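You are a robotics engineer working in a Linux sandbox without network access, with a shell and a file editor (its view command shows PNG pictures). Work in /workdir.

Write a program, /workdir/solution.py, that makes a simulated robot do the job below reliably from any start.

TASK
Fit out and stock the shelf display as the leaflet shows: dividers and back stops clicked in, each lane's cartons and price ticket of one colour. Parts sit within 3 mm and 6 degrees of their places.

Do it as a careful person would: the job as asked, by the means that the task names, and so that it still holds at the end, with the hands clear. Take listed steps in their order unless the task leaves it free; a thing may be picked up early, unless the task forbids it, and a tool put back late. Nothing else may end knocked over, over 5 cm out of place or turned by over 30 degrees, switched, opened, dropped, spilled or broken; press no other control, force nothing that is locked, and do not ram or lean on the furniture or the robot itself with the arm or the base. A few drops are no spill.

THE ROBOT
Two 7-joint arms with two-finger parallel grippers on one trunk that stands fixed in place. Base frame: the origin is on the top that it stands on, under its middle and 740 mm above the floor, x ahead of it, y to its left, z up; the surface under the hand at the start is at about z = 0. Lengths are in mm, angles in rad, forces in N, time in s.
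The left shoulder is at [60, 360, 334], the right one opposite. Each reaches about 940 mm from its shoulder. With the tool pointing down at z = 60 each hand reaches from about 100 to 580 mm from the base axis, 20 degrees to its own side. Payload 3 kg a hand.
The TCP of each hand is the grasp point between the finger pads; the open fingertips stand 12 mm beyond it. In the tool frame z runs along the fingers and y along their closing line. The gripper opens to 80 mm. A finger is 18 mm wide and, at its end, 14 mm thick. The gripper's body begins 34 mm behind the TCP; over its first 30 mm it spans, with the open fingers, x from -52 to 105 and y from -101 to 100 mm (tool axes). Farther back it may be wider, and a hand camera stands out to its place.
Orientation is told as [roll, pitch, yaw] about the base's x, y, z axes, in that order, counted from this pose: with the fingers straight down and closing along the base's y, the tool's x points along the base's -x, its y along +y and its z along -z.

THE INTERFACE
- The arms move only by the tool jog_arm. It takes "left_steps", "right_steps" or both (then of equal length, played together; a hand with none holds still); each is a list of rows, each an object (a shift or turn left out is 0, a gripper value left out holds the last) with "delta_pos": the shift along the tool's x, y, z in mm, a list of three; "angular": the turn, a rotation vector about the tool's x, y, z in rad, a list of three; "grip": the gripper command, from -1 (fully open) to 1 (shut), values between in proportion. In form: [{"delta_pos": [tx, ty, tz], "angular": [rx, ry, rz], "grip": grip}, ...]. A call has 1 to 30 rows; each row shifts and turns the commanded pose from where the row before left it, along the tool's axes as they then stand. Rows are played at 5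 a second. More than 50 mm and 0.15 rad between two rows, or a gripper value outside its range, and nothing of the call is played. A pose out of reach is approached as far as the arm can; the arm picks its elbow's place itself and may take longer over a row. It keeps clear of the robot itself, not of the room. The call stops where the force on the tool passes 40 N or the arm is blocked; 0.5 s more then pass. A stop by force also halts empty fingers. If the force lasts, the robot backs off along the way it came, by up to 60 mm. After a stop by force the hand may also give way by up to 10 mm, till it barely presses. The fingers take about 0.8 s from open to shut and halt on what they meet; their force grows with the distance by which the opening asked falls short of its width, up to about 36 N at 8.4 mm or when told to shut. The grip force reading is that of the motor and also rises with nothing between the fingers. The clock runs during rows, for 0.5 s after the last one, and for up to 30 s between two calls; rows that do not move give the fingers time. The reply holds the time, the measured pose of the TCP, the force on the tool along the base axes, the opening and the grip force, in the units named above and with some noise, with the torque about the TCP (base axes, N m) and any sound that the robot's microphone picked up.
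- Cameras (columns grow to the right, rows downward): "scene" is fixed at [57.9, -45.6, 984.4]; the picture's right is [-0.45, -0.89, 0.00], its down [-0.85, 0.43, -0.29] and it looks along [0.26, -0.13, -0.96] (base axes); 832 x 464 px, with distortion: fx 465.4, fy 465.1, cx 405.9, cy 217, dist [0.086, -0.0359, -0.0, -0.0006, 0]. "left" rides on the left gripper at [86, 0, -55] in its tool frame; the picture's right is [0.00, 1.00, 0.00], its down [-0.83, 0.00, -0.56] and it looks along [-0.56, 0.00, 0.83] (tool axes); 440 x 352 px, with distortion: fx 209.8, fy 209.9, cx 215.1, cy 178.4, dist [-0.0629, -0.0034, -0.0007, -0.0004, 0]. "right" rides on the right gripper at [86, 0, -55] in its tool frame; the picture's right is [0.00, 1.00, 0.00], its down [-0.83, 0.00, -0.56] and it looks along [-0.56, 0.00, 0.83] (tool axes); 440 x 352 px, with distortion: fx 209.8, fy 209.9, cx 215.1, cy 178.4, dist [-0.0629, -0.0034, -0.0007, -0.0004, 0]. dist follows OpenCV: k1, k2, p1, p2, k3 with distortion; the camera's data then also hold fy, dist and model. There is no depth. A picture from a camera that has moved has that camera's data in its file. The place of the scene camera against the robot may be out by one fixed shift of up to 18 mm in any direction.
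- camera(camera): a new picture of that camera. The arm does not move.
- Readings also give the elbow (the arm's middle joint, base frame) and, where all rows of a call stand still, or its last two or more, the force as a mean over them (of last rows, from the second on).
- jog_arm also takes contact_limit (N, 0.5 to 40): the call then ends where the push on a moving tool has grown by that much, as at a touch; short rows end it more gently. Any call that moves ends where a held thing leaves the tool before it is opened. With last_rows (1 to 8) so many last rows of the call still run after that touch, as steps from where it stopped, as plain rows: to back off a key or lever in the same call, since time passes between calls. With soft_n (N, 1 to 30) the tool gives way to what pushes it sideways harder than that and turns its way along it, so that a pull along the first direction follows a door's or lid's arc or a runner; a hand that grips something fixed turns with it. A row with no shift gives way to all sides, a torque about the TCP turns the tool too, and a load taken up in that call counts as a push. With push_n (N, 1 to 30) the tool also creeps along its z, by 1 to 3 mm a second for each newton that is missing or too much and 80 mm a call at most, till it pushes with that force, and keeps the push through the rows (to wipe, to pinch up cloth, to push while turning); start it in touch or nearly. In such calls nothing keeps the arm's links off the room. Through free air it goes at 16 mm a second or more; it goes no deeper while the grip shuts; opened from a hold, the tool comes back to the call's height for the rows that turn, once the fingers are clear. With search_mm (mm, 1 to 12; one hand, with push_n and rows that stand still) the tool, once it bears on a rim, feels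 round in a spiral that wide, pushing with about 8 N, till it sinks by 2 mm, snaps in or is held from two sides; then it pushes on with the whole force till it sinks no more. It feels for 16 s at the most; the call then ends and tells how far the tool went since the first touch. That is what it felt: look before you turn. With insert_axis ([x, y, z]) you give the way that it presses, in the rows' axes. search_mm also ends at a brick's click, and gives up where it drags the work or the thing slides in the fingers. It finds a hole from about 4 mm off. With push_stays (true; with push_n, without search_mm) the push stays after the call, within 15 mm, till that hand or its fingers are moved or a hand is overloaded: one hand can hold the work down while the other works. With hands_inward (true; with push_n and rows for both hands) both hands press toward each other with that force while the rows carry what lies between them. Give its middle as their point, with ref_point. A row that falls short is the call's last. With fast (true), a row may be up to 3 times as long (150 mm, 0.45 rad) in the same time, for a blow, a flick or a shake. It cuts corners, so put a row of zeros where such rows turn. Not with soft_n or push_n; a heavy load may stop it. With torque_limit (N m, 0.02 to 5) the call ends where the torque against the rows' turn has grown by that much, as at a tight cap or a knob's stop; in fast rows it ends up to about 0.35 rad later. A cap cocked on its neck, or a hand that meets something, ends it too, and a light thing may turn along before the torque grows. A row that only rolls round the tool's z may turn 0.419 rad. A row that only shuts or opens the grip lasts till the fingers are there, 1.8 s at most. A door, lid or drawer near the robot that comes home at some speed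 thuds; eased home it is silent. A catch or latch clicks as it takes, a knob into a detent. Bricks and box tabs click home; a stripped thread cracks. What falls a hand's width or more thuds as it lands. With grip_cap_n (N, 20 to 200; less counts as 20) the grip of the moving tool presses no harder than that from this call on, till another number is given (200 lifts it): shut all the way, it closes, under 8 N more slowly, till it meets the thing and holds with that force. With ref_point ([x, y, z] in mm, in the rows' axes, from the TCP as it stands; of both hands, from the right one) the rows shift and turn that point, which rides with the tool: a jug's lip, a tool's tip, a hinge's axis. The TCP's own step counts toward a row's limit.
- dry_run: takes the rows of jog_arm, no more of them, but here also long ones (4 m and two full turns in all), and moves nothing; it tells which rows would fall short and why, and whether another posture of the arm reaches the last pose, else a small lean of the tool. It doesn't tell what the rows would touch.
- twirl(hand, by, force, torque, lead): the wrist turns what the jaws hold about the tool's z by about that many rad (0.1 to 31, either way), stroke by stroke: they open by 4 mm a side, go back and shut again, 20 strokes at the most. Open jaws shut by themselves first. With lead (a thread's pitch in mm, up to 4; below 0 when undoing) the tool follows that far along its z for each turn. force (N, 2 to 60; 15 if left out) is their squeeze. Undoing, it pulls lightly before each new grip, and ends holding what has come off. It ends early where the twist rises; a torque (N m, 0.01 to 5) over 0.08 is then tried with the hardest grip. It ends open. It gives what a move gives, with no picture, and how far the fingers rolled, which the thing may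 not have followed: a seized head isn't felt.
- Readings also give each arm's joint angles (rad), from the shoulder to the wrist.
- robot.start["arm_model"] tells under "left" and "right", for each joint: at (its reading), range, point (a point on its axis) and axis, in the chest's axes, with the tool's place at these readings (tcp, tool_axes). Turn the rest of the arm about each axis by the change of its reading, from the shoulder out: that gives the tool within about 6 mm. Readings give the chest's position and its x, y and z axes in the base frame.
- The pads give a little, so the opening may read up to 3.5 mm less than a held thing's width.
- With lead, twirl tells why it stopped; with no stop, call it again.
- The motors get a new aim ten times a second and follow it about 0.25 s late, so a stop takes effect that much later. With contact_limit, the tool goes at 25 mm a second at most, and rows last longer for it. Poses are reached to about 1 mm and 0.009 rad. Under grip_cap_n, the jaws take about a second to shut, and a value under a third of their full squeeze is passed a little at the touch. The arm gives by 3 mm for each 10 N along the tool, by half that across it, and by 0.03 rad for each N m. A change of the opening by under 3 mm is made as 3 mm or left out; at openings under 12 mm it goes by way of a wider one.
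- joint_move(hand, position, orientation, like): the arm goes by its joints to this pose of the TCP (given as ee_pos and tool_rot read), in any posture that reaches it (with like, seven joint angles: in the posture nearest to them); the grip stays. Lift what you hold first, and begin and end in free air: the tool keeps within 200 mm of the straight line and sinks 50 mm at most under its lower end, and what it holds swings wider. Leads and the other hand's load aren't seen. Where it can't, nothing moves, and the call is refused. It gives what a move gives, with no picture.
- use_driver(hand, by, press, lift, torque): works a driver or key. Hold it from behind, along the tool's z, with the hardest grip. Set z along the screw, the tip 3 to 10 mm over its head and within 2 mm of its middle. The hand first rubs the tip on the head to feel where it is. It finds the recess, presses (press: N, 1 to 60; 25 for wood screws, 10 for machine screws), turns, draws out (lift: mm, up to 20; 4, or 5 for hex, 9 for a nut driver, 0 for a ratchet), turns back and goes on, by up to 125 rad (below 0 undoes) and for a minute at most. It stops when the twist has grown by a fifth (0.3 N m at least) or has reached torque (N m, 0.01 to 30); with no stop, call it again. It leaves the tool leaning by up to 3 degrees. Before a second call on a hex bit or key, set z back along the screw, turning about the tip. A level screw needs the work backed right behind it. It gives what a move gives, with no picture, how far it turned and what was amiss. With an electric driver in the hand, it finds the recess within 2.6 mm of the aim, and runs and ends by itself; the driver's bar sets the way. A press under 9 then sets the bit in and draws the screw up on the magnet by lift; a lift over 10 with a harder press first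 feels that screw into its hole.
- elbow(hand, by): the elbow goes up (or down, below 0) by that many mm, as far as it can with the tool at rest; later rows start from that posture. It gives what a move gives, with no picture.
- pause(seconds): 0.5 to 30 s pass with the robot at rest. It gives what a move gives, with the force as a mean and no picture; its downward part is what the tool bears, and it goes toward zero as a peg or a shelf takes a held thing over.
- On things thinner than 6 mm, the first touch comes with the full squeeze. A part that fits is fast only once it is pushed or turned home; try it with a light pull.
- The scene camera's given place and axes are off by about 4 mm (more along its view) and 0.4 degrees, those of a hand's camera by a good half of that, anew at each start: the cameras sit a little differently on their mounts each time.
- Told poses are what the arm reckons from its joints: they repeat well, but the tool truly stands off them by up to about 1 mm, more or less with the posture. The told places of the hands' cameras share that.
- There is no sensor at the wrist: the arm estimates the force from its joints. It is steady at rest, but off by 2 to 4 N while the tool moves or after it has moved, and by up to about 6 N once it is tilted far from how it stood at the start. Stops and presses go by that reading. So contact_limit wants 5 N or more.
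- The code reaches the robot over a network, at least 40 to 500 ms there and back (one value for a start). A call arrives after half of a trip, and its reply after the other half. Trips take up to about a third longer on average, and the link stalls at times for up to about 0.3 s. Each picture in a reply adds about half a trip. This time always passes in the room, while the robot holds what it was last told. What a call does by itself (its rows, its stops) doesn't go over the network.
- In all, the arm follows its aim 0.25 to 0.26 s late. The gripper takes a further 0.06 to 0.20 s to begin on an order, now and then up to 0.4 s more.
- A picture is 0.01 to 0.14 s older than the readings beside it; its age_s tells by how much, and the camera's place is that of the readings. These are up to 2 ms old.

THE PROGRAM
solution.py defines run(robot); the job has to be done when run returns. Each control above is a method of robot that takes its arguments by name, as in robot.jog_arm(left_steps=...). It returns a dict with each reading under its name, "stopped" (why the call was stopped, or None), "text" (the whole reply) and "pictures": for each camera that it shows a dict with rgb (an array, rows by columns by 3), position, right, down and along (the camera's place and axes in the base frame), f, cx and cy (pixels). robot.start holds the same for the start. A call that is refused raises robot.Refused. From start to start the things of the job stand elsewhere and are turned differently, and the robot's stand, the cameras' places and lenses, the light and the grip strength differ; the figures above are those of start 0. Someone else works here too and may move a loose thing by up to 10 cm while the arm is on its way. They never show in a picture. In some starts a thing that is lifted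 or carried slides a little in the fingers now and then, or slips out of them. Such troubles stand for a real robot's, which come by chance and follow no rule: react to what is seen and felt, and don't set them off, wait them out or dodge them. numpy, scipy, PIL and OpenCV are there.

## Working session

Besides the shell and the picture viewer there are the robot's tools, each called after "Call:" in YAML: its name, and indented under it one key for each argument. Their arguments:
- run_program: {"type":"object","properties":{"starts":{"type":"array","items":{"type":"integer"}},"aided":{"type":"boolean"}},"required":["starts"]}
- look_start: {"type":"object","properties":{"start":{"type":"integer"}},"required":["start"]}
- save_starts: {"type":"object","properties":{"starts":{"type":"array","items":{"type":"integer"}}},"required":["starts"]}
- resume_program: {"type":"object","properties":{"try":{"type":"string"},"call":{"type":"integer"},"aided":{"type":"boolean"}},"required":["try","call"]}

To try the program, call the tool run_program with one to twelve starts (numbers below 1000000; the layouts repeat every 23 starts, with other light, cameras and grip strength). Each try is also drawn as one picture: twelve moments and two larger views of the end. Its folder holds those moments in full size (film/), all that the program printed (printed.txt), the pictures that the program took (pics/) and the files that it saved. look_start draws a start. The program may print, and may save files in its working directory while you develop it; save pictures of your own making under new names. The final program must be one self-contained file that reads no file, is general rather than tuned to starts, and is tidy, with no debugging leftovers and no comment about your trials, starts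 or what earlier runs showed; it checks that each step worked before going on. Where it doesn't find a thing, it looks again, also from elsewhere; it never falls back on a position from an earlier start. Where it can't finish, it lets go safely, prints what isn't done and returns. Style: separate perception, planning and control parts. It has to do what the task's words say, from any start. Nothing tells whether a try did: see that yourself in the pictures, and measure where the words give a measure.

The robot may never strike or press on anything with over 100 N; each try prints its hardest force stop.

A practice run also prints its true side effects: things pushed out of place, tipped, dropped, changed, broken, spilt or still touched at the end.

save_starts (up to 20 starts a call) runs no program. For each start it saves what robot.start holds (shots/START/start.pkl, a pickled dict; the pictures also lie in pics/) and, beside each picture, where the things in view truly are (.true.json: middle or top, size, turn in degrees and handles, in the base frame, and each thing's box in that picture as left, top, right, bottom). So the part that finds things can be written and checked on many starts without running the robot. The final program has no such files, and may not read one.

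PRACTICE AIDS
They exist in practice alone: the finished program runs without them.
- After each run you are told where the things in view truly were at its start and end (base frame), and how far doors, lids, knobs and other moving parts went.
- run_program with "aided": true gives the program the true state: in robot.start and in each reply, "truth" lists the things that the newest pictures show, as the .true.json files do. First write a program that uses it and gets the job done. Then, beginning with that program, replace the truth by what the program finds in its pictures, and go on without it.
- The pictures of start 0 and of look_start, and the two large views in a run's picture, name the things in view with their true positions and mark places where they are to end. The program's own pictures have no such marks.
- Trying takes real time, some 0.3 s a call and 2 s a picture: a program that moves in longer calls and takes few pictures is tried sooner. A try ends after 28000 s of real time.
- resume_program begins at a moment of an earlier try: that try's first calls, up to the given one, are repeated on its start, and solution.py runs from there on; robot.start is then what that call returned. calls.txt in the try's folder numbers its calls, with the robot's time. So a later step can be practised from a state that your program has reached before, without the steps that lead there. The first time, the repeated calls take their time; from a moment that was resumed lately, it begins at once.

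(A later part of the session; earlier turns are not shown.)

View /tmp/v.png

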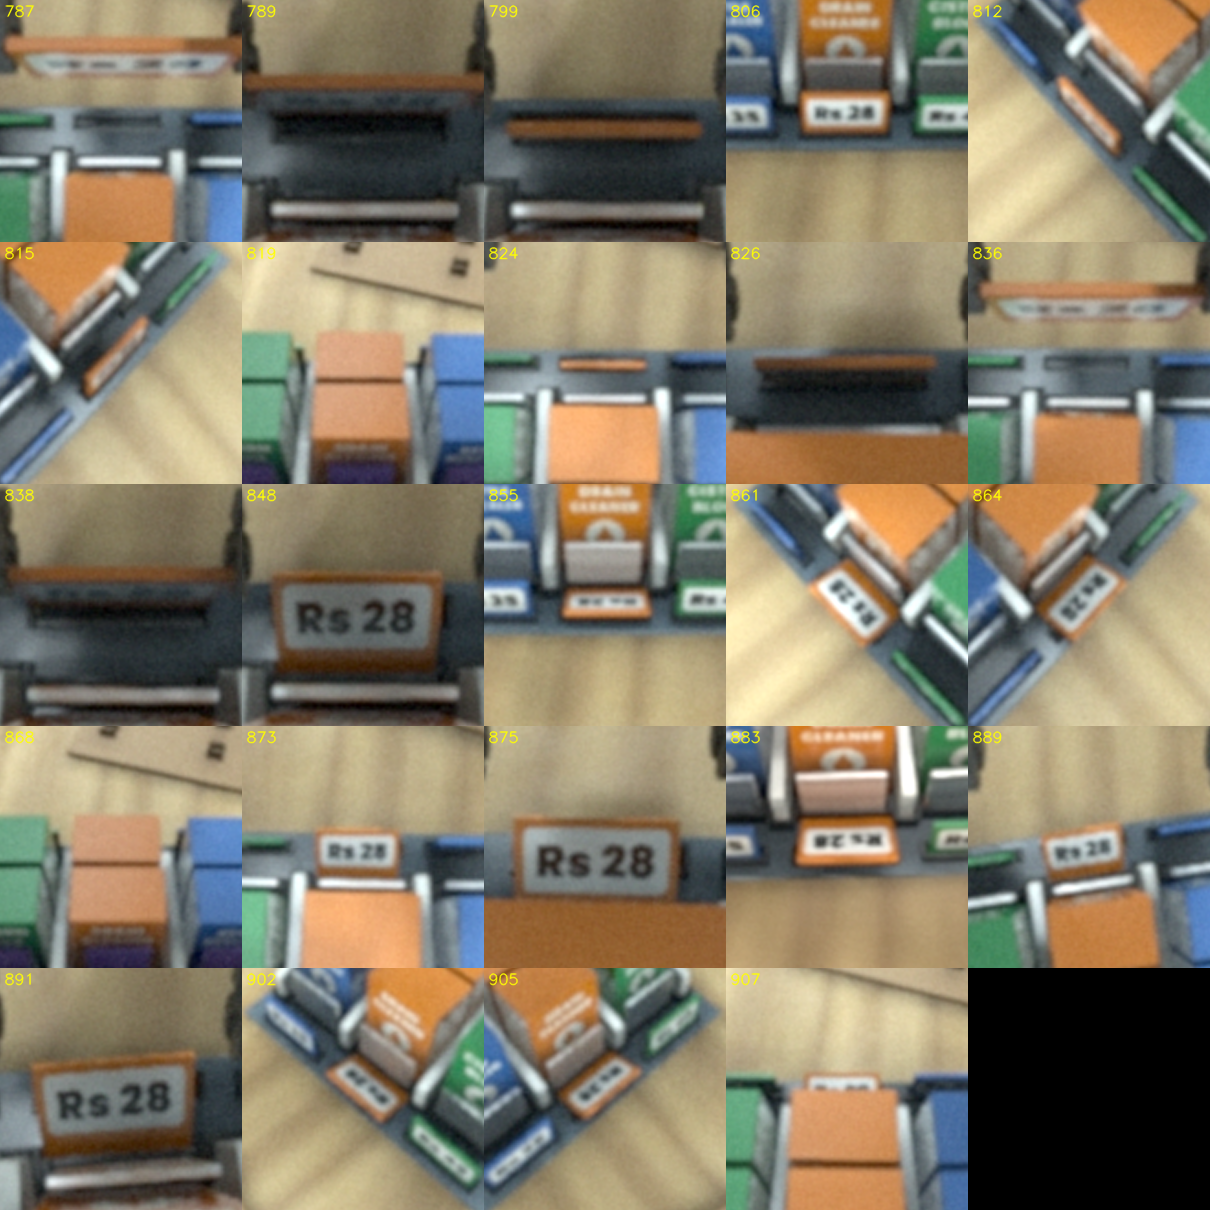

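```bash
cd /workdir && W=140 dev/tx.sh 50 86 745 783 | grep -v " rack \| tray \|CHANGED\|locate" | tail -18; echo; W=140 dev/tx.sh 50 87 835 887 | grep -v " rack \| tray \|CHANGED" | tail -36
cat > /tmp/t.py <<'E'
import glob,re,numpy as np
rows=[]
for d in sorted(glob.glob('/workdir/runs/0*')):
    n=int(d.split('/')[-1][:3])
    if n not in (42,43,44,49,50): continue
    L=open(d+'/trace.txt').read().split('\n'); cur=None
    for l in L:
        if 'CARRY' in l or 'RELEAVE' in l:
            if 'CARRY' in l: tick='ticket' in l and ' seat' in l
            cur=dict(d=d[-11:],c=l.split()[0],held=[],ins=[],leave=l if 'RELEAVE' in l else '') if tick else None
            if cur: rows.append(cur)
        elif cur is not None:
            if l.strip().startswith('leave'): cur['leave']=l
            if ' held [' in l: cur['held'].append((int(l.split()[0]),np.array(re.search(r'held \[(.*?)\]',l)[1].split(),float)))
            if ' ins [' in l and 'touch' in l: cur['ins'].append(float(re.search(r'ins \[(.*?)\]',l)[1].split()[2]))
print(len(rows))
for r in rows:
    if len(r['held'])<2 or not r['ins']: continue
    h=[x[1] for x in r['held'][-2:]]
    if abs(r['ins'][0])>2 or max(abs(x[4]) for x in h)>2: print(r['d'],r['held'][-1][0],re.search(r'w\d+',r['leave'])[0],re.search(r'lean\d+',r['leave'])[0],[x[[0,2,4]].tolist() for x in h],r['ins'][:1])
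E
python3 /tmp/t.py
```

```text
 747 1548.6 ins [-0.3 -0.7 8.9] [1.7 -0.9 1.2] 
 748 1550.8 ins [-0.3 -0.5 -0.8] [1.6 0.3 1.3] row 7 (right hand): touch 
 752 1554.6 review green ticket* [407.6 -396.3] [0.1 -0.3 0 0 0 -0.3] m0.57 n83 t1.0 v1 
 754 1560.4 CARRY orange ticket [120.1 -644.5 8 -106.1 0.] -> [342.2 -387.5 7 172.4 0.] seat cost 5.4
 take right c0.5 w48 o62.0 tip[0 0 16.] lean40 n2 h140 q[-0.7 -0.2 -0.3 2.7 -0.6 1.3 -0.4]
 leave right c3.3 w48 o50.4 tip[0 0 16.] lean40 n2 h140 q[-1.2 -0.6 0.7 2.9 1 1.3 0.5]
 765 1580.7 shut 47.5 18.5 [2.8 -0.2 0.4] 
 772 1592.6 held [0.2 0.2 0.3 0.1 -0.2 -0.1] [0.53, 0.48, 0.33, 0.55] 
 772 1592.6 base [-0.6 0 -0.2 0 0 0.2] m0.59 n1216
 774 1600.6 held [-1.8 0.1 1.5 0.1 2.9 -0.1] [0.72, 0.51, 0.39, 0.7] 
 774 1600.6 base [0.5 0.1 0.3 0 0 -0.1] m0.45 n383
 778 1606.8 ins [0.7 -0.1 8.4] [0.6 0 1.8] 
 779 1609.1 ins [-0.1 -0.4 -2.4] [1 -1 2.3] row 8 (right hand): touch 
 783 1613.4 review orange ticket* [342.2 -387.4] [-0.3 1.1 0.8 10.1 0.3 -0.1] m0.78 n62 t0.5 v1 
 783 1613.4 SETBACK the orange ticket is not seen to stand as it was put

 835 1790.8 review green ticket* [329.4 -9.6] [0 0 0 0 0 0.] m0.00 n0 t0.0 v1 
 837 1796.7 CARRY orange ticket [193.9 -390.5 8 -94.3 0.] -> [328.7 -75.6 7 -90.6 0.] seat cost 5.0
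 take right c1.7 w48 o62.0 tip[0 0 22.] lean50 n2 h140 q[-0 -0.4 -0.1 2.9 -0.1 1.5 -0.]
 leave right c1.1 w48 o51.2 tip[0 0 22.] lean50 n2 h140 q[0.3 0.2 0.3 2.2 0.4 1.5 0.4]
 843 1805.5 locate5 orange ticket [193.9 -390.5] [-0.1 1.9 0 0 0 -5.5] m0.54 n40 t0.4 v1 
 843 1805.5 locate5 orange ticket [193.9 -390.5] [-0.1 1.9 0 0 0 -5.5] m0.54 n40 t0.4 v1 
 843 1805.5 SETBACK the orange ticket needs another grasp
 843 1805.5 CARRY orange ticket [195.8 -390.6 8 -99.8 0.] -> [328.7 -75.6 7 -90.6 0.] seat cost 6.8
 take left c3.3 w48 o62.0 tip[0 0 16.] lean22 n2 h140 q[0.9 1.3 1.1 0.7 -0.7 1.6 -1.8]
 leave left c2.2 w48 o50.4 tip[0 0 16.] lean22 n2 h140 q[0.5 0.2 0.4 2.1 0.3 1 -2.4]
 852 1821.7 locate5 orange ticket [195.8 -390.6] [0.3 -2.3 0 0 0 5.] m0.80 n132 t1.0 v1 
 852 1821.7 locate5 orange ticket [195.8 -390.6] [0.3 -2.3 0 0 0 5.] m0.80 n132 t1.0 v1 
 852 1821.7 SETBACK the orange ticket needs another grasp
 852 1821.7 CARRY orange ticket [193.5 -390.5 8 -94.8 0.] -> [328.7 -75.6 7 -90.6 0.] seat cost 7.0
 take right c1.7 w48 o62.0 tip[0 0 22.] lean50 n2 h140 q[-0 -0.4 -0.1 2.9 -0.1 1.5 0.]
 leave right c1.1 w48 o51.2 tip[0 0 22.] lean50 n2 h140 q[0.3 0.2 0.3 2.2 0.4 1.5 0.4]
 857 1832.4 PRINT refused 857 joint_move it found no way there; nothing moved [0 -0.9 0 2 0 1.2 0.]
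 862 1839.9 locate5 orange ticket [193.5 -390.5] [-0.2 -0.1 0 0 0 -0.1] m0.49 n40 t0.6 v1 
 862 1839.9 locate5 orange ticket [193.5 -390.5] [-0.2 -0.1 0 0 0 -0.1] m0.49 n40 t0.6 v1 
 864 1847.1 locate3 orange ticket [193.4 -390.3] [0.1 2.1 0 0 0 -4.6] m0.43 n40 t0.8 v1 
 864 1847.1 locate3 orange ticket [193.4 -390.3] [0.1 1.7 0 0 0 -4.7] m0.44 n80 t0.8 v2 
 868 1853.4 shut 47.0 20.5 [0.1 -1.2 0.5] 
 875 1864.8 held [0.5 0 0.6 0 0 -0.] [0.39, 0.42, 0.4, 0.45] 
 875 1864.8 base [-1.1 0.3 -0.6 0 0 -0.1] m0.66 n1064
 877 1873.2 held [0.5 -0.1 0.6 0 -0 -0.] [0.45, 0.46, 0.48, 0.49] 
 877 1873.2 base [-0 -0.2 -0.5 0 0 -0.] m0.60 n497
 880 1878.2 ins [-0.1 -0.1 8.4] [1.7 -1 -0.8] 
 881 1879.9 ins [-0.3 0.3 6.7] [0.8 -1.3 -1.2] row 4 (right hand): touch 
 882 1887.9 ins [2.9 -3.1 -2.3] [0.8 -0.8 1.2] {'push_n': 8, 'search_mm': 3} row 10 (right hand): it sank and bears again, or is held from t
 883 1889.1 ins [0.9 -2 -2.2] [-1.3 -1.5 0.2] 
 887 1893.3 review orange ticket* [328.6 -77.] [0.6 10.4 -0.4 1.6 -0.2 -1.8] m0.66 n50 t1.0 v1 
 887 1893.3 SETBACK the orange ticket is not seen to stand as it was put
233
042_start42 1149 w48 lean50 [[0.0, -0.1, 0.0], [0.0, 0.1, -0.0]] [2.6]
042_start47 821 w48 lean8 [[-1.4, -0.9, -0.5], [-0.3, 0.2, -0.3]] [6.0]
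042_start47 856 w48 lean30 [[0.1, 0.1, 0.0], [-0.1, 0.1, -0.1]] [4.9]
042_start47 1044 w48 lean4 [[-0.0, 0.0, -0.5], [0.0, -0.0, 0.0]] [3.6]
042_start49 747 w48 lean8 [[0.6, 1.4, -0.3], [0.0, 0.0, 0.0]] [8.4]
042_start49 781 w48 lean14 [[-0.2, 0.1, -0.4], [-0.0, -0.0, 0.0]] [5.2]
043_start50 684 w48 lean14 [[0.0, -0.4, -0.3], [0.0, -0.0, 0.0]] [5.1]
043_start53 890 w48 lean8 [[0.2, 0.1, -0.3], [0.2, 0.0, -0.1]] [4.3]
043_start53 926 w48 lean50 [[0.1, 0.1, 0.0], [0.2, 0.2, -0.0]] [4.5]
043_start53 986 w48 lean18 [[-0.0, 1.2, -1.2], [-0.3, 0.3, -0.2]] [7.2]
043_start54 764 w48 lean50 [[-0.2, -0.2, -0.5], [-0.1, -0.2, 0.0]] [6.7]
043_start54 825 w48 lean14 [[-1.5, 1.7, -2.2], [-0.0, 0.0, 0.3]] [0.9]
044_start57 731 w48 lean50 [[-0.1, -0.1, 0.0], [0.0, -0.0, 0.0]] [5.0]
044_start59 717 w48 lean22 [[-0.1, -0.3, -0.1], [0.3, -0.1, 0.1]] [5.0]
044_start64 776 w48 lean50 [[0.7, 0.9, -0.0], [-0.5, -0.6, 0.0]] [6.7]
044_start70 794 w48 lean36 [[-0.0, 0.1, -0.1], [0.0, 0.1, -0.0]] [4.0]
044_start70 848 w48 lean14 [[-0.2, -0.3, -0.1], [-0.1, 0.1, 8.6]] [7.4]
049_start79 733 w48 lean40 [[-0.1, -0.1, -0.1], [-1.7, 1.3, 3.1]] [-2.0]
049_start82 704 w48 lean8 [[-1.5, -1.1, -0.6], [0.0, -0.0, 0.0]] [5.9]
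050_start83 635 w48 lean22 [[-0.0, 0.2, -0.0], [-0.1, 0.3, -0.1]] [4.7]
050_start84 816 w48 lean8 [[0.0, -0.0, -0.1], [0.1, -0.0, 0.2]] [5.2]
050_start86 774 w48 lean40 [[0.2, 0.3, -0.2], [-1.8, 1.5, 2.9]] [-2.4]
050_start87 877 w48 lean50 [[0.5, 0.6, 0.0], [0.5, 0.6, -0.0]] [6.7]
050_start88 924 w48 lean50 [[0.1, 0.1, -0.0], [0.0, -0.0, 0.0]] [5.3]
050_start91 745 w48 lean14 [[-0.1, -0.1, -0.4], [0.0, 0.0, 0.0]] [6.2]
050_start92 789 w48 lean40 [[0.1, 0.1, 0.0], [-1.3, 1.2, 3.6]] [3.9]
050_start92 838 w48 lean40 [[0.3, 0.3, 0.1], [-6.9, 5.0, -9.9]] [-4.1]
050_start92 1147 w48 lean21 [[0.1, 0.0, -0.1], [0.1, 0.0, 0.0]] [5.6]
```

```bash
cd /workdir && cat >> /tmp/t.py <<'E'
import collections,pickle
N=collections.Counter();B=collections.Counter()
for r in rows:
    if len(r['held'])<2 or not r['ins']: continue
    k=(re.search(r'w\d+',r['leave'])[0],int(re.search(r'lean(\d+)',r['leave'])[1])//10*10); N[k]+=1; B[k]+=abs(r['ins'][0])>2
print('T',[(k,N[k],B[k]) for k in sorted(N)])
pickle.dump(rows,open('/tmp/rows.pkl','wb'))
E
python3 /tmp/t.py | tail -1
cat > /tmp/a.py <<'E'
exec(open('/workdir/dev/load.py').read())
ims=[]
R=Run((50,87))
for c in (843,852,862,864): v=R.view(c); ims.append(cropat(v,(194,-390,30),60,2,text=c))
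for c in (875,877): v=R.view(c); ims.append(cropat(v,v.tool[:3,3],60,2,text=c))
for c in (887,): v=R.view(c); ims.append(cropat(v,(328,-76,22),60,2,text=c))
for run,cs in (((50,86),(772,774)),((49,79),(731,733)),((50,88),(922,924)),((44,64),(774,776))):
    R=Run(run)
    for c in cs:
        if c in R.by: v=R.view(c); ims.append(cropat(v,v.tool[:3,3],60,2,text=f'{run[1]} {c}'))
save(ims,5)
E
python3 /tmp/a.py; cat src/c_edges.py | sed -n 1,345p
```

```text
T [(('w48', 0), 53, 6), (('w48', 10), 47, 5), (('w48', 20), 14, 3), (('w48', 30), 14, 2), (('w48', 40), 25, 3), (('w48', 50), 24, 7)]


# =============================================================================
# PERCEPTION: pictures, and fitting edge models to them
# =============================================================================

# Cues say how the inside of an edge differs from its outside, as weights on log R, G, B; the fourth number says
# how much an edge counts that differs in some other way.
CUE = {"dark": (-0.33, -0.34, -0.33, 0), "light": (0.33, 0.34, 0.33, 0), "grey": (-1.0, 0.0, 1.0, 0),
       "white": (-0.3, 0.3, 0.9, 0), "shaded": (-0.3, 0.3, 0.9, 0.8), "purple": (0.5, -1.5, 1.0, 0),
       "blue": (-1.0, 0.0, 1.0, 0), "green": (-1.0, 1.4, -0.4, 0), "orange": (1.5, -1.0, -0.5, 0),
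       "yellow": (0.2, 0.8, -1.0, 0)}
PROFILE_STEP = 0.5
ENOUGH_EDGES = 30
PALM_SLOPE = 0.71  # in a hand's picture the palm begins this many focal lengths below the centre


class Edges:
    """Points on a model's edges, with the normals of the two faces that meet there.

    An edge is looked for where it is the model's outline; a crease also where it borders a face that looks up.
    The edge of something printed has opposite normals, like that of a sheet."""

    FIELDS = ("point", "along", "first", "second", "cue", "crease")

    def __init__(self, point, along, first, second, cue, crease):
        self.point, self.along, self.first, self.second = point, along, first, second
        self.cue, self.crease = cue, crease

    @staticmethod
    def line(a, b, first, second, cue, step=2.5, crease=False, inset=1.0):
        a, b = np.array(a, float), np.array(b, float)
        length = np.linalg.norm(b - a)
        count = max(1, int(round(length / step)))
        share = (inset + (np.arange(count) + 0.5) / count * (length - 2 * inset)) / length
        same = [np.tile(np.asarray(v, float), (count, 1)) for v in (unit(b - a), unit(first), unit(second), CUE[cue])]
        return Edges(a + share[:, None] * (b - a), *same, np.full(count, crease))

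    @staticmethod
    def prism(profile, half_width, cue, step=2.5):
        """A counter-clockwise (y, z) profile drawn out along x."""
        profile = np.array(profile, float)
        sides = np.roll(profile, -1, 0) - profile
        normals = unit(np.stack([0 * sides[:, 0], sides[:, 1], -sides[:, 0]], 1))
        lines = []
        for k, (corner, side, normal) in enumerate(zip(profile, sides, normals)):
            found = [([x, *corner], [x, *(corner + side)], normal, x * X) for x in (-half_width, half_width)]
            if normals[k - 1] @ normal < 0.9 and np.cross(normals[k - 1], normal)[0] > 0:
                found.append(([-half_width, *corner], [half_width, *corner], normal, normals[k - 1]))
            lines += [Edges.line(*entry, cue, step, crease=True) for entry in found]
        return Edges.joined(lines)

    @staticmethod
    def joined(sets):
        sets = list(sets)
        return Edges(*(np.concatenate([getattr(s, key) for s in sets]) for key in Edges.FIELDS))

    def __len__(self):
        return len(self.point)

    def __add__(self, other):
        return Edges.joined([self, other])

    def __getitem__(self, which):
        return Edges(*(getattr(self, key)[which] for key in Edges.FIELDS))

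    def at(self, where):
        turn = where[:3, :3].T
        return Edges(apply(where, self.point), self.along @ turn, self.first @ turn, self.second @ turn,
                     self.cue, self.crease)


def ramp(value, low, high):
    return np.clip((value - low) / (high - low), 0, 1)


# How well a pixel fits each colour: u = log(R/G), v = log(B/G), light is measured against the bench's.
WOOD = np.array([0.19, -0.30])
COLOURS = {
    "wood": lambda u, v, light: ramp(np.hypot(u - WOOD[0], v - WOOD[1]), 0.2, 0.12),
    "blue": lambda u, v, light: ramp(v + 0.3 * u, 0.08, 0.22) * ramp(u + 0.25 * v, 0.14, 0.04),
    "purple": lambda u, v, light: ramp(v + u, 0.25, 0.45) * ramp(u, -0.02, 0.08) * ramp(v, 0.05, 0.2),
    "green": lambda u, v, light: ramp(u, 0.1, -0.12) * ramp(v, -0.1, -0.22) * ramp(v + u, -0.85, -0.7) ** (u > -0.2),
    "yellow": lambda u, v, light: ramp(v, -0.65, -0.95) * ramp(u, -0.2, -0.05) * ramp(u, 0.36, 0.26),
    "orange": lambda u, v, light: ramp(u, 0.28, 0.39) * ramp(v, -0.28, -0.4),
    "grey": lambda u, v, light: ramp(np.hypot(u + 0.06, v - 0.06), 0.3, 0.2),
    "white": lambda u, v, light: ramp(np.hypot(u, v), 0.22, 0.12) * ramp(light, 0.6, 0.95),
}


class View:
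    """A hand camera's picture, with the camera's pose and how the robot stood."""

    def __init__(self, picture, hand=None, opening=FULL_OPENING, joints=None):
        self.rgb = np.ascontiguousarray(picture["rgb"])
        self.smooth = cv2.GaussianBlur(self.rgb.astype(np.float32), (0, 0), 0.6)
        left, _, right = np.linalg.svd(np.array([picture["right"], picture["down"], picture["along"]], float).T)
        self.camera = pose(picture["position"], left @ right)
        self.focal = np.array([picture["f"], picture.get("fy", picture["f"])], float)
        self.centre = np.array([picture["cx"], picture["cy"]], float)
        self.lens = np.array(picture.get("dist", np.zeros(5)), float)
        self.hand, self.opening, self.joints, self.tool = hand, opening, joints, None
        self.depth = np.full(self.rgb.shape[:2], np.inf, np.float32)
        self._tints, self._shares, self._votes = None, {}, {}

    @property
    def eye(self):
        return self.camera[:3, 3]

    def pixels(self, points):
        """Where points appear; those behind the camera or far outside its field land outside the picture."""
        local = (np.asarray(points, float) - self.eye) @ self.camera[:3, :3]
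        flat = local[..., :2] / np.maximum(local[..., 2:], 1.0)
        x, y = flat[..., 0], flat[..., 1]
        r2 = np.minimum(x * x + y * y, 2.2)
        k1, k2, p1, p2, k3 = self.lens
        tangential = np.stack([2 * p1 * x * y + p2 * (r2 + 2 * x * x), p1 * (r2 + 2 * y * y) + 2 * p2 * x * y], -1)
        radial = 1 + k1 * r2 + k2 * r2 ** 2 + k3 * r2 ** 3
        return (flat * radial[..., None] + tangential * (r2 < 2.2)[..., None]) * self.focal + self.centre

    def rays(self, pixels):
        pixels = np.asarray(pixels, float)
        flat = cv2.undistortPointsIter(((pixels - self.centre) / self.focal).reshape(-1, 1, 2), np.eye(3), self.lens,
                                       None, None, (cv2.TERM_CRITERIA_COUNT, 20, 0)).reshape(pixels.shape)
        return unit(np.concatenate([flat, np.ones(flat.shape[:-1] + (1,))], -1)) @ self.camera[:3, :3].T

    def at_height(self, pixels, z):
        """The points at height z that the pixels show."""
        rays = self.rays(pixels)
        return self.eye + rays * (z - self.eye[2]) / np.minimum(rays[..., 2:], -1e-3)

    def paint(self, image, outline, value=1.0, origin=(0, 0)):
        """Fills the convex hull of some points in an image whose first pixel is the picture's `origin`."""
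        corners = np.clip(self.pixels(outline) - origin, -3000, 3000)
        hull = cv2.convexHull(np.round(corners * 8).astype(np.int32))
        cv2.fillConvexPoly(image, hull, float(value), cv2.LINE_8, 3)

    def mount_at(self, mount):
        """Sets the camera on its tool, and notes how far it sees before the robot is in its way."""
        self.camera = self.tool @ mount
        rays = self.rays(np.indices(self.depth.shape)[::-1, 2::4, 2::4].transpose(1, 2, 0))
        spheres = np.vstack([np.column_stack([sphere_places(hand, self.joints[hand]), 1.1 * SPHERES[:, 3]])
                             [(SPHERE_LINK < HAND_LINK - 1) | (hand != self.hand)] for hand in HANDS])
        depth = free_sight(self.eye, rays[..., None, :], spheres[:, :3], spheres[:, 3]).astype(np.float32)
        self.depth = cv2.resize(depth, self.depth.shape[::-1], interpolation=cv2.INTER_NEAREST)
        for outline in finger_boxes(self.opening).grown(0.7).at(self.tool).corners():
            self.paint(self.depth, outline, np.linalg.norm(outline.mean(0) - self.eye))
        self.depth[int(self.centre[1] + PALM_SLOPE * self.focal[1]):] = 0

    def without(self, boxes):
        """The same view with these boxes blanked out."""
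        blanked = copy.copy(self)
        blanked.depth = self.depth.copy()
        for outline in boxes.corners():
            if ((outline - self.eye) @ self.camera[:3, 2]).min() > 5:
                self.paint(blanked.depth, outline, 0.0)
        return blanked

    def shows(self, points, others=None, border=3):
        """Which points lie in the picture, hidden neither by the robot nor by the other boxes."""
        pixels = self.pixels(points)
        seen = ((pixels > border) & (pixels < np.array(self.rgb.shape[1::-1]) - 1 - border)).all(-1)
        seen &= (points - self.eye) @ self.camera[:3, 2] > 15
        column, row = np.round(pixels[seen]).astype(int).T
        seen[seen] = np.linalg.norm(points[seen] - self.eye, axis=-1) < self.depth[row, column]
        if others is not None:
            seen[seen] = ~others.blocks(self.eye, points[seen])
        return seen

    def share(self, colour):
        """For each pixel how well it fits a colour, once the picture is balanced on the bench's wood."""
        if self._tints is None:
            log = np.log(self.smooth + 6)
            tint, light = log[..., ::2] - log[..., 1:2], self.smooth[..., 1]
            some, wood = tint[::3, ::3], WOOD
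            for _ in range(3):
                near = np.linalg.norm(some - wood, axis=-1) < 0.15
                wood = (some[near].sum(0) + 300 * WOOD) / (near.sum() + 300)
            tint = tint + (WOOD - wood).astype(np.float32)
            self._tints = tint[..., 0], tint[..., 1], light / np.median(np.append(light[::3, ::3][near], 90))
        if colour not in self._shares:
            self._shares[colour] = COLOURS[colour](*self._tints).astype(np.float32)
        return self._shares[colour]

    def votes(self, colour):
        """For each pixel: 1 for the colour and for print within it, -1 for the bench, little for the rest."""
        if colour not in self._votes:
            share, wood = cv2.morphologyEx(self.share(colour), cv2.MORPH_CLOSE, np.ones((5, 5))), self.share("wood")
            outlines, _ = cv2.findContours((share > 0.5).astype(np.uint8), cv2.RETR_EXTERNAL, cv2.CHAIN_APPROX_SIMPLE)
            share = np.maximum(share, cv2.drawContours(np.zeros_like(share), outlines, -1, 1.0, -1) * (1 - wood))
            self._votes[colour] = share - (1 - share) * (0.25 + 0.75 * wood)
        return self._votes[colour] * np.isinf(self.depth)

    def filled(self, colour):
        """The same view with each patch of a colour filled out to its hull, as a ticket is within its narrow border."""
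        votes, square, filled = self.votes(colour), np.ones((3, 3)), copy.copy(self)
        patches = cv2.dilate((votes > 0.3).astype(np.uint8), square)
        for outline in cv2.findContours(patches, cv2.RETR_EXTERNAL, cv2.CHAIN_APPROX_SIMPLE)[0]:
            cv2.fillConvexPoly(patches, cv2.convexHull(outline), 1)
        filled._votes = {colour: np.maximum(votes, 2 * cv2.erode(patches, square).astype(np.float32) - 1)}
        return filled

    def share_at(self, colour, points):
        return sampled(self.share(colour), self.pixels(points))


def free_sight(eye, rays, middles, radii):
    """How far rays of unit length get before they pass through one of the spheres."""
    along = (rays * (middles - eye)).sum(-1)
    return np.where((along > 0) & (((middles - eye) ** 2).sum(-1) - along ** 2 < radii ** 2), along, np.inf).min(-1)


def sampled(image, pixels, how=cv2.INTER_LINEAR):
    grid = np.asarray(pixels, np.float32).reshape(-1, pixels.shape[-2], 2)
    found = cv2.remap(image, grid[..., 0], grid[..., 1], how, borderMode=cv2.BORDER_REPLICATE)
    return found.reshape(pixels.shape[:-1] + image.shape[2:])


class Traces:
    """How strongly a picture shows an edge across each visible point of a model, at each offset in pixels."""

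    def __init__(self, view, edges, others=None, reach=6.0):
        to_eye = unit(view.eye - edges.point)
        facing = np.stack([(edges.first * to_eye).sum(1), (edges.second * to_eye).sum(1)], 1)
        is_printed = (edges.first * edges.second).sum(1) < -0.99
        outline = (facing.max(1) > np.where(is_printed, 0.3, 0.03)) & (facing.min(1) < 0)
        upward = np.stack([edges.first[:, 2], edges.second[:, 2]], 1)
        crease = edges.crease & (facing.min(1) >= 0) & (upward.max(1) > 0.45)
        self.index = np.nonzero(outline | crease)[0]
        self.index = self.index[view.shows(edges.point[self.index], others)]
        edges, crease = edges[self.index], crease[self.index]
        first_shown = np.where(crease, upward[self.index].argmax(1), facing[self.index].argmax(1))[:, None] == 0
        self.view, self.point = view, edges.point
        self.offsets = np.arange(-reach, reach + 1e-6, PROFILE_STEP)
        self.pixel = view.pixels(edges.point)
        along = unit(view.pixels(edges.point + 0.3 * edges.along) - self.pixel)
        self.across = along[:, ::-1] * [1, -1]
        if not len(edges):
            self.strength = self.slope = np.zeros((0, len(self.offsets)))
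            return
        shown = np.where(first_shown, edges.first, edges.second)
        other = np.where(first_shown, edges.second, edges.first)
        inward = unit(shown * (shown * other).sum(1, keepdims=True) - other)
        side = ((view.pixels(edges.point + 0.3 * inward) - self.pixel) * self.across).sum(1)
        self.across *= np.where(side > 0, -1.0, 1.0)[:, None]

        wide = np.arange(-reach - 1.5, reach + 1.5 + 1e-6, PROFILE_STEP)
        line = self.pixel[:, None] + wide[None, :, None] * self.across[:, None]
        profile = sum(sampled(view.smooth, line + k * along[:, None], cv2.INTER_CUBIC) for k in (-1.2, 0, 1.2)) / 3
        self.slope = np.linalg.norm(profile[:, 4:-2] - profile[:, 2:-4], axis=-1)
        contrast = self.slope / (np.linalg.norm(profile[:, 3:-3], axis=-1) + 40)
        log = np.log(np.maximum(profile, 0) + 12)
        agrees = ((log[:, :-6] - log[:, 6:]) * edges.cue[:, None, :3]).sum(-1)
        same_hue = crease & (np.abs(edges.cue[:, :3].sum(1)) < 0.1)
        gate = np.clip(agrees / 0.14, np.maximum(0.5 * same_hue, edges.cue[:, 3])[:, None], 1)
        self.strength = gate * contrast ** 2 / (contrast ** 2 + 0.05 ** 2)

    def __len__(self):
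        return len(self.index)

    def nearest(self, spread):
        """Offset and strength of the best edge near each point."""
        slope, rows = self.slope, np.arange(len(self))
        peak = np.zeros(slope.shape, bool)
        peak[:, 1:-1] = (slope[:, 1:-1] >= slope[:, :-2]) & (slope[:, 1:-1] > slope[:, 2:])
        merit = peak * self.strength * np.sqrt(slope) * np.exp(-0.5 * (self.offsets / spread) ** 2)
        k = np.clip(merit.argmax(1), 1, slope.shape[1] - 2)
        low, middle, high = slope[rows, k - 1], slope[rows, k], slope[rows, k + 1]
        nudge = np.clip(0.5 * (low - high) / np.minimum(low - 2 * middle + high, -1e-6), -0.5, 0.5)
        return self.offsets[k] + nudge * PROFILE_STEP, self.strength[rows, k] * peak[rows, k]

    def merit(self, offsets):
        """The summed strength for each row of offsets."""
        blurred = cv2.GaussianBlur(self.strength, (7, 1), 1.5) if len(self) else self.strength
        column = np.clip(np.round((offsets - self.offsets[0]) / PROFILE_STEP).astype(int) + 1, 0, len(self.offsets) + 1)
        return np.pad(blurred, ((0, 0), (1, 1)))[np.arange(len(self)), column].sum(-1)

    def matched(self, tolerance=1.0):
        offset, strength = self.nearest(tolerance)
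        return strength * np.exp(-0.5 * (offset / tolerance) ** 2)

    def sensitivity(self, pivot):
        """Pixels across the edge for each mm of shift and each rad of turn about the pivot: shape (points, 6)."""
        shift = np.stack([((self.view.pixels(self.point + 0.1 * axis) - self.pixel) * self.across).sum(1) / 0.1
                          for axis in np.eye(3)], 1)
        return np.hstack([shift, np.cross(self.point - pivot, shift)])


def robust_weights(offset, strength, spread):
    return strength / (1 + (offset / (0.6 * spread)) ** 2) ** 2


def moved(where, change, pivot=None):
    """The pose after a shift and a turn (six numbers, base axes) about a pivot."""
    pivot = where[:3, 3] if pivot is None else pivot
    return pose(pivot + change[:3]) @ pose(turn=rot_of(change[3:])) @ pose(-pivot) @ where


FLAT_MOVES = np.eye(6)[[0, 1, 5]]
LEVEL_MOVES = np.eye(6)[[0, 1, 5, 2]]
ALL_MOVES = np.eye(6)[[0, 1, 5, 2, 3, 4]]


@dataclass
class Fit:
    """A fitted pose, the share of the model's edges that the pictures bear out, and how many were in view."""
    pose: np.ndarray
    match: float
    seen: int

    def beats(self, other, lead):
        """Whether it matches better by this lead, and not merely by hiding edges."""
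        return self.seen >= ENOUGH_EDGES and self.match * min(self.seen / max(other.seen, 1), 1) >= other.match + lead


def fit(edges, body, guess, views, doubt, moves=FLAT_MOVES, others=Boxes(), pivot=None):
    """Moves a model till its edges lie on the pictures'; `doubt` is how far the guess may be off along each move."""
    doubt, amount = np.array(doubt, float), np.zeros(len(moves))
    pivot = apply(guess, edges.point.mean(0)) if pivot is None else pivot
    views = [view for view in views if view.shows(apply(guess, edges.point[::7])).any()]

    def traced(reach):
        where = moved(guess, amount @ moves, pivot)
        placed, blocking = edges.at(where), others + body.at(where)
        for view in views:
            traces = Traces(view, placed, blocking, reach(view))
            yield traces, traces.sensitivity(pivot + (amount @ moves)[:3]) @ moves.T

    if not views:
        return Fit(guess, 0.0, 0)
    found = list(traced(lambda view: np.ceil(3 + 1.5 * doubt[0] * view.focal[0] / np.linalg.norm(pivot - view.eye))))
    slopes = np.vstack([slope for _, slope in found] + [np.zeros(len(moves))])
    steps = np.clip(np.ceil(doubt * np.percentile(np.abs(slopes), 80, axis=0) / 1.5), 1, 9).astype(int)
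    trials = grid_of(*[np.linspace(-1, 1, 2 * n + 1) if k < 3 else [0.0] for k, n in enumerate(steps)])
    merit = sum(traces.merit((trials * doubt) @ slope.T) for traces, slope in found)
    amount = trials[(merit * (1 - 0.06 * (trials ** 2).sum(1))).argmax()] * doubt
    for spread in (2.5, 1.8, 1.2, 1.0):
        square, pull = np.diag(4 / doubt ** 2), -4 * amount / doubt ** 2
        for traces, slope in traced(lambda view: 5):
            offset, strength = traces.nearest(spread)
            weight = robust_weights(offset, strength, spread)
            square, pull = square + slope.T @ (slope * weight[:, None]), pull + slope.T @ (weight * offset)
        amount += np.linalg.solve(square, pull)
    matched = np.concatenate([traces.matched() for traces, _ in traced(lambda view: 3)])
    return Fit(moved(guess, amount @ moves, pivot), matched.sum() / max(len(matched), 10), len(matched))
```

View /tmp/v.png

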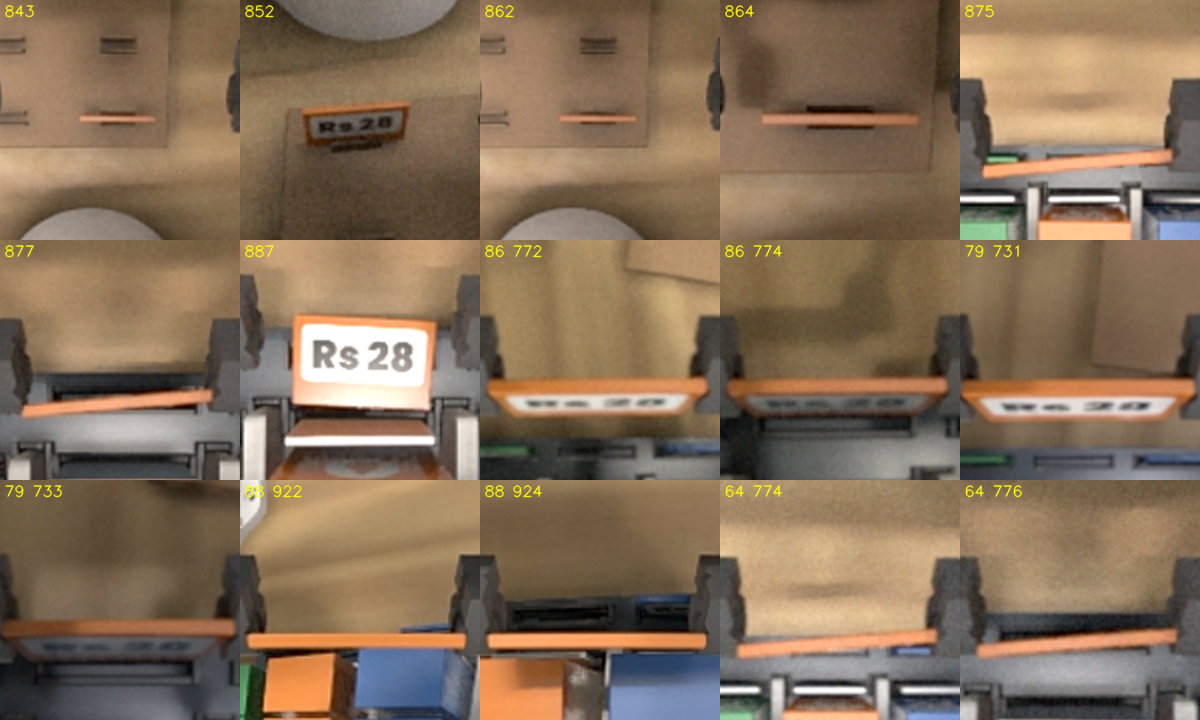

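```bash
cd /workdir && cat src/e_workplace.py | sed -n 1,205p; W=140 dev/tx.sh 44 64 755 772 | grep locate; grep -n "def \|^[A-Z_]* =" src/g_grasps.py
```

```text
# =============================================================================
# PERCEPTION: what is known of the workplace
# =============================================================================

BENCH_FRONT, BENCH_MIDDLE = -85.0, (350.0, -300.0, 0.0)
TALLEST = 270.0  # nothing on the bench stands higher than this
TALLEST_PART = 140.0
TALLEST_LOOSE = 90.0


@dataclass(eq=False)
class Part:
    kind: Kind
    colour: str
    pose: np.ndarray
    seat: Seat = None
    mishaps: Counter = field(default_factory=Counter)  # for each hand and grasp
    moves: int = 0

    @property
    def edges(self):
        return self.kind.edges[self.colour]

    @property
    def name(self):
        return self.kind.name if len(self.kind.colours) == 1 else f"{self.colour} {self.kind.name}"

    def boxes(self):
        return self.kind.boxes.at(self.pose)

    def middle(self):
        return apply(self.pose, self.kind.middle)

    def is_loose(self):
        """Whether it is neither in its seat nor in a clip."""
        return not self.seat and (self.kind in (CARTON, STOP) or not is_upright(self.pose))


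class Workplace:
    """The bench and the things on it, as the pictures have shown them."""

    def __init__(self):
        self.ahead = self.right = 0.0
        self.leaflet = self.lanes = None
        self.boards, self.homes = {}, {}  # their poses now, and before the robot slid them
        self.parts, self.lost = [], []
        self.out_of_reach = []  # hands, and the spots that they have failed to get to

    @property
    def base(self):
        return self.boards[BASE]

    def left(self):
        """Where the kit ends to the left; other people's things may stand beyond."""
        return max(board.plate.at(where).corners()[..., 1].max() for board, where in self.boards.items()) + 25

    def room(self, height=0.0):
        """Walls, leaflet and the bench, filled to a height; what is not known is taken to be full."""
        known = not self.missing()
        left = self.left() if known else -2500
        boxes = Boxes.spanning((BENCH_FRONT, 1500, -2500, 2500, -100, height if known else TALLEST_PART),
                               (self.ahead, 1500, -2500, 2500, 0, 2000), (-1000, 1500, -2500, self.right, 0, 2000),
                               (170, 400, left, 2500, 0, 75), (400, 1500, left, 2500, 0, TALLEST))
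        return boxes + LEAFLET_BOXES.at(self.leaflet) if known else boxes

    def things(self, without=(), fine=True):
        """The boards and the parts."""
        boards = [(BASE_BULK if board is BASE and not fine else board.boxes).at(where)
                  for board, where in self.boards.items() if board not in without]
        return Boxes.joined(boards + [part.boxes() for part in self.parts if part not in without])

    def candidates(self, seat):
        return [part for part in self.parts
                if part.kind is seat.kind and part.colour == seat.colour(self.lanes) and not part.seat]

    def open_seats(self, seats):
        return [seat for seat in seats if all(part.seat is not seat for part in self.parts)]

    def board_under(self, point):
        return next((board for board, where in self.boards.items()
                     if board.plate.at(where).distance((point[0], point[1], 1.0))[0] <= 0), None)

    def riders(self, board):
        return [part for part in self.parts if self.board_under(part.middle()) is board]

    def fixtures(self, board):
        """The parts that sit fast on a board: clicked into the base, or upright in a holder's clips."""
        if board is BASE:
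            return [part for part in self.parts if part.seat and part.kind.clicks]
        return [part for part in self.riders(board) if part.kind not in (STOP, CARTON) and is_upright(part.pose)]

    def model(self, board):
        """The edges and boxes of a board with its fixtures."""
        fixed = [(part, inverse(self.boards[board]) @ part.pose) for part in self.fixtures(board)]
        return (Edges.joined([BASE_EDGES] * (board is BASE) + [part.edges.at(where) for part, where in fixed]),
                Boxes.joined([board.boxes] + [part.kind.boxes.at(where) for part, where in fixed]))

    def move(self, board, where):
        """Notes a new pose of a board, and of the parts that ride on it."""
        where = flat_pose(*where[:2, 3], yaw_of(where))
        for part in self.riders(board):
            part.pose = where @ inverse(self.boards[board]) @ part.pose
        self.boards[board] = where

    def lose(self, part):
        part.seat = None
        self.parts = [other for other in self.parts if other is not part]
        self.lost.append(part)

    def note(self, part, where, seat=None):
        part.pose, part.seat = where, seat
        self.parts = [other for other in self.parts if other is not part] + [part]
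        self.lost = [other for other in self.lost if other is not part]

    def without(self, parts):
        other = copy.copy(self)
        other.parts = [part for part in self.parts if part not in parts]
        return other

    def after_move(self, board, where):
        other = copy.copy(self)
        other.parts, other.boards = [copy.copy(part) for part in self.parts], dict(self.boards)
        other.move(board, where)
        return other

    def floor_at(self, point):
        """The height of what a thing would lie on there, or None beyond the kit's part of the bench."""
        if not (BENCH_FRONT < point[0] < self.ahead and self.right < point[1] < 640):
            return None
        board = self.board_under(point)
        return board.height if board else 0.0

    def holder_height(self, point):
        """The same for a thing that stands on a holder, wherever that may be."""
        return None if self.floor_at(point) is None else BOARD

    def settled(self, kind, where):
        """The nearest pose in which a part rests squarely on what is under it."""
        rest, middle = kind.rest_of(where), apply(where, kind.middle)
        square = flat_pose(0, 0, yaw_of(where @ inverse(rest)), self.floor_at(middle) or 0.0) @ rest
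        return shifted(square, (middle - apply(square, kind.middle)) * (1, 1, 0))

    def is_open_ground(self, points):
        """For each point, whether a part of the kit could be at that spot."""
        x, y = points[..., 0], points[..., 1]
        return ((BENCH_FRONT < x) & (x < self.ahead) & (self.right < y) & (y < self.left() + 100)
                & (LEAFLET_BOXES.at(self.leaflet).distance(points * (1, 1, 0) + 30 * Z).min(-1) > 5))

    def solid(self, without=()):
        """The bench, the leaflet, the boards' plates and the parts."""
        plates = Boxes.joined(board.plate.at(where) for board, where in self.boards.items())
        return self.room()[:1] + LEAFLET_BOXES.at(self.leaflet) + plates + self.things([*without, *self.boards])

    def could_rest(self, part, where):
        """Whether a part at this pose would neither be sunk in something nor float."""
        boxes, solid = part.kind.boxes.at(where), self.solid([part])
        return boxes.gap(solid) > -4.5 and boxes.at(pose(-6.5 * Z)).gap(solid + self.things([part])) < -2

    def sockets(self, kind):
        """The poses of the empty seats and clips for a kind of part."""
        poses = ([self.base @ seat.pose for seat in SEATS if seat.kind is kind]
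                 + [where @ stand for board, where in self.boards.items() for other, stand in board.stands if other is kind])
        return [where for where in poses
                if all(misplacement(kind, where, part.pose)[0] > 15 for part in self.parts if part.kind is kind)]

    def note_walls(self, views):
        """The walls stand where the bench is seen to end, and beyond wherever the arms have been."""
        arms = np.vstack([sphere_places(hand, views[0].joints[hand]) for hand in HANDS])
        radius = np.tile(SPHERES[:, 3], 2)
        ahead, right = bench_ends(views)
        self.ahead, self.right = max(ahead, (arms[:, 0] + radius).max()), min(right, (arms[:, 1] - radius).min())

    def read_survey(self, views):
        """Finds the kit as it was laid out; loose parts that are not found count as lost."""
        self.leaflet, self.lanes = find_leaflet(views)
        headers = find_loose(views, HEADER, "yellow", HEADER.rests[:1], self.holder_height, Boxes())[:2]
        racks = [where @ like @ inverse(RACK.stands[-1][1]) for _, where in headers for like in HEADER.likenesses]
        stops = find_loose(views, STOP, "purple", STOP.rests[:1], self.holder_height, Boxes())[:3]
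        trays = [where @ inverse(stand) for _, where in stops for stand in TRAY_STOPS]
        poses = {BASE: find_base(views), RACK: find_holder(holder_model(RACK), racks, views),
                 TRAY: find_holder(holder_model(TRAY), trays, views)}
        self.boards = {board: where for board, where in poses.items() if where is not None}
        self.homes = dict(self.boards)
        self.parts = [Part(kind, kind.colours[0], where @ stand)
                      for board, where in self.boards.items() for kind, stand in board.stands]
        tickets = [part for part in self.parts if part.kind is TICKET]
        for ticket, colour in zip(tickets, ticket_colours(views, [part.pose for part in tickets], self.things(tickets))):
            ticket.colour = colour
        self.lost = []
        for kind, colour, count in [(STOP, "purple", 3)] + [(CARTON, colour, 2) for colour in LANE_COLOURS]:
            found = find_loose(views, kind, colour, kind.rests, self.floor_at, self.things())
            found = [Part(kind, colour, where) for score, where in found[:count] if score > 0.12]
            self.parts += found
            self.lost += [Part(kind, colour, pose(BENCH_MIDDLE)) for _ in range(count - len(found))]

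    def missing(self):
        """What has not been found and cannot be done without."""
        return ["leaflet"] * (self.leaflet is None) + [board.name for board in (BASE, RACK, TRAY) if board not in self.boards]

    def marks(self):
        """Things that stand flat and sharp enough to calibrate the cameras on."""
        return ([(BASE_EDGES[::2] if board is BASE else holder_model(board)[0], where) for board, where in self.boards.items()]
                + [(part.edges, part.pose) for part in self.parts if part.kind is CARTON and part.pose[2, 2] > 0.999])
 761 1615.6 locate5 orange ticket [194.3 -390.5] [0.1 2.8 0 0 0 -0.5] m0.60 n40 t0.6 v1 
 761 1615.6 locate5 orange ticket [194.3 -390.5] [0.1 2.8 0 0 0 -0.5] m0.60 n40 t0.6 v1 
 763 1622.9 locate3 orange ticket [197.1 -390.8] [-0.5 -2.4 0 0 0 -0.5] m0.37 n40 t0.8 v1 
 763 1622.9 locate3 orange ticket [197.1 -390.8] [-0.4 -1.3 0 0 0 -4.2] m0.44 n80 t0.9 v2 
7:HEADROOM = 32.0  # how far a travelling hand or load stays above the parts
9:OUT_OF_REACH_COST = 20.0
10:TIP_ROOM = 0.7  # between the fingertips and what a flat part lies on
11:NUDGE = 1.2  # how far an opening finger may push a part in the next lane
13:SLANTS = [(0, 0, 0), (0, 70, 0), (0, 60, -0.35), (0, 70, 0.35), (0, 100, -0.6), (0, 130, 0.6), (np.pi, 70, 0),
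29:def pinching_tool(tip, closing, along):
33:def pinches(kind, axis, width, tips, leans, cost=0.0, toward=-Z, skew=0.0, firm=True):
49:def both_ways(*values):
53:def flat_pinches(kind, axis, width, spot, normal):
60:def divider_grasps(kind):
69:def stop_grasps(kind):
81:def fence_grasps(kind):
90:def carton_grasps(kind):
99:def ticket_grasps(kind):
107:def clip_grasps(kind):
111:GRASPS = {DIVIDER: divider_grasps(DIVIDER), STOP: stop_grasps(STOP), FENCE: fence_grasps(FENCE),
118:def rough_grasps(kind, where, around, play=TAKING_PLAY):
120:    def deepest(top, lean):
144:def skew_grasps(kind):
157:def touches(part):
182:    def cost(self):
191:    def __init__(self, place, part, where, cost=0.0, seat=None, rim=0.0):
208:    def rough_grasps(self, most=160):
214:    def fits(self, grasp, taking):
217:    def _finger_room(self, grasp):
230:    def _postures(self, hand, grasp):
233:    def least_cost(self, hand, grasp, taking):
240:    def _ways_up(self, hand, grasp, opening):
252:    def _is_free(self, tools, grasp, opening):
262:    def _access(self, hand, grasp):
```

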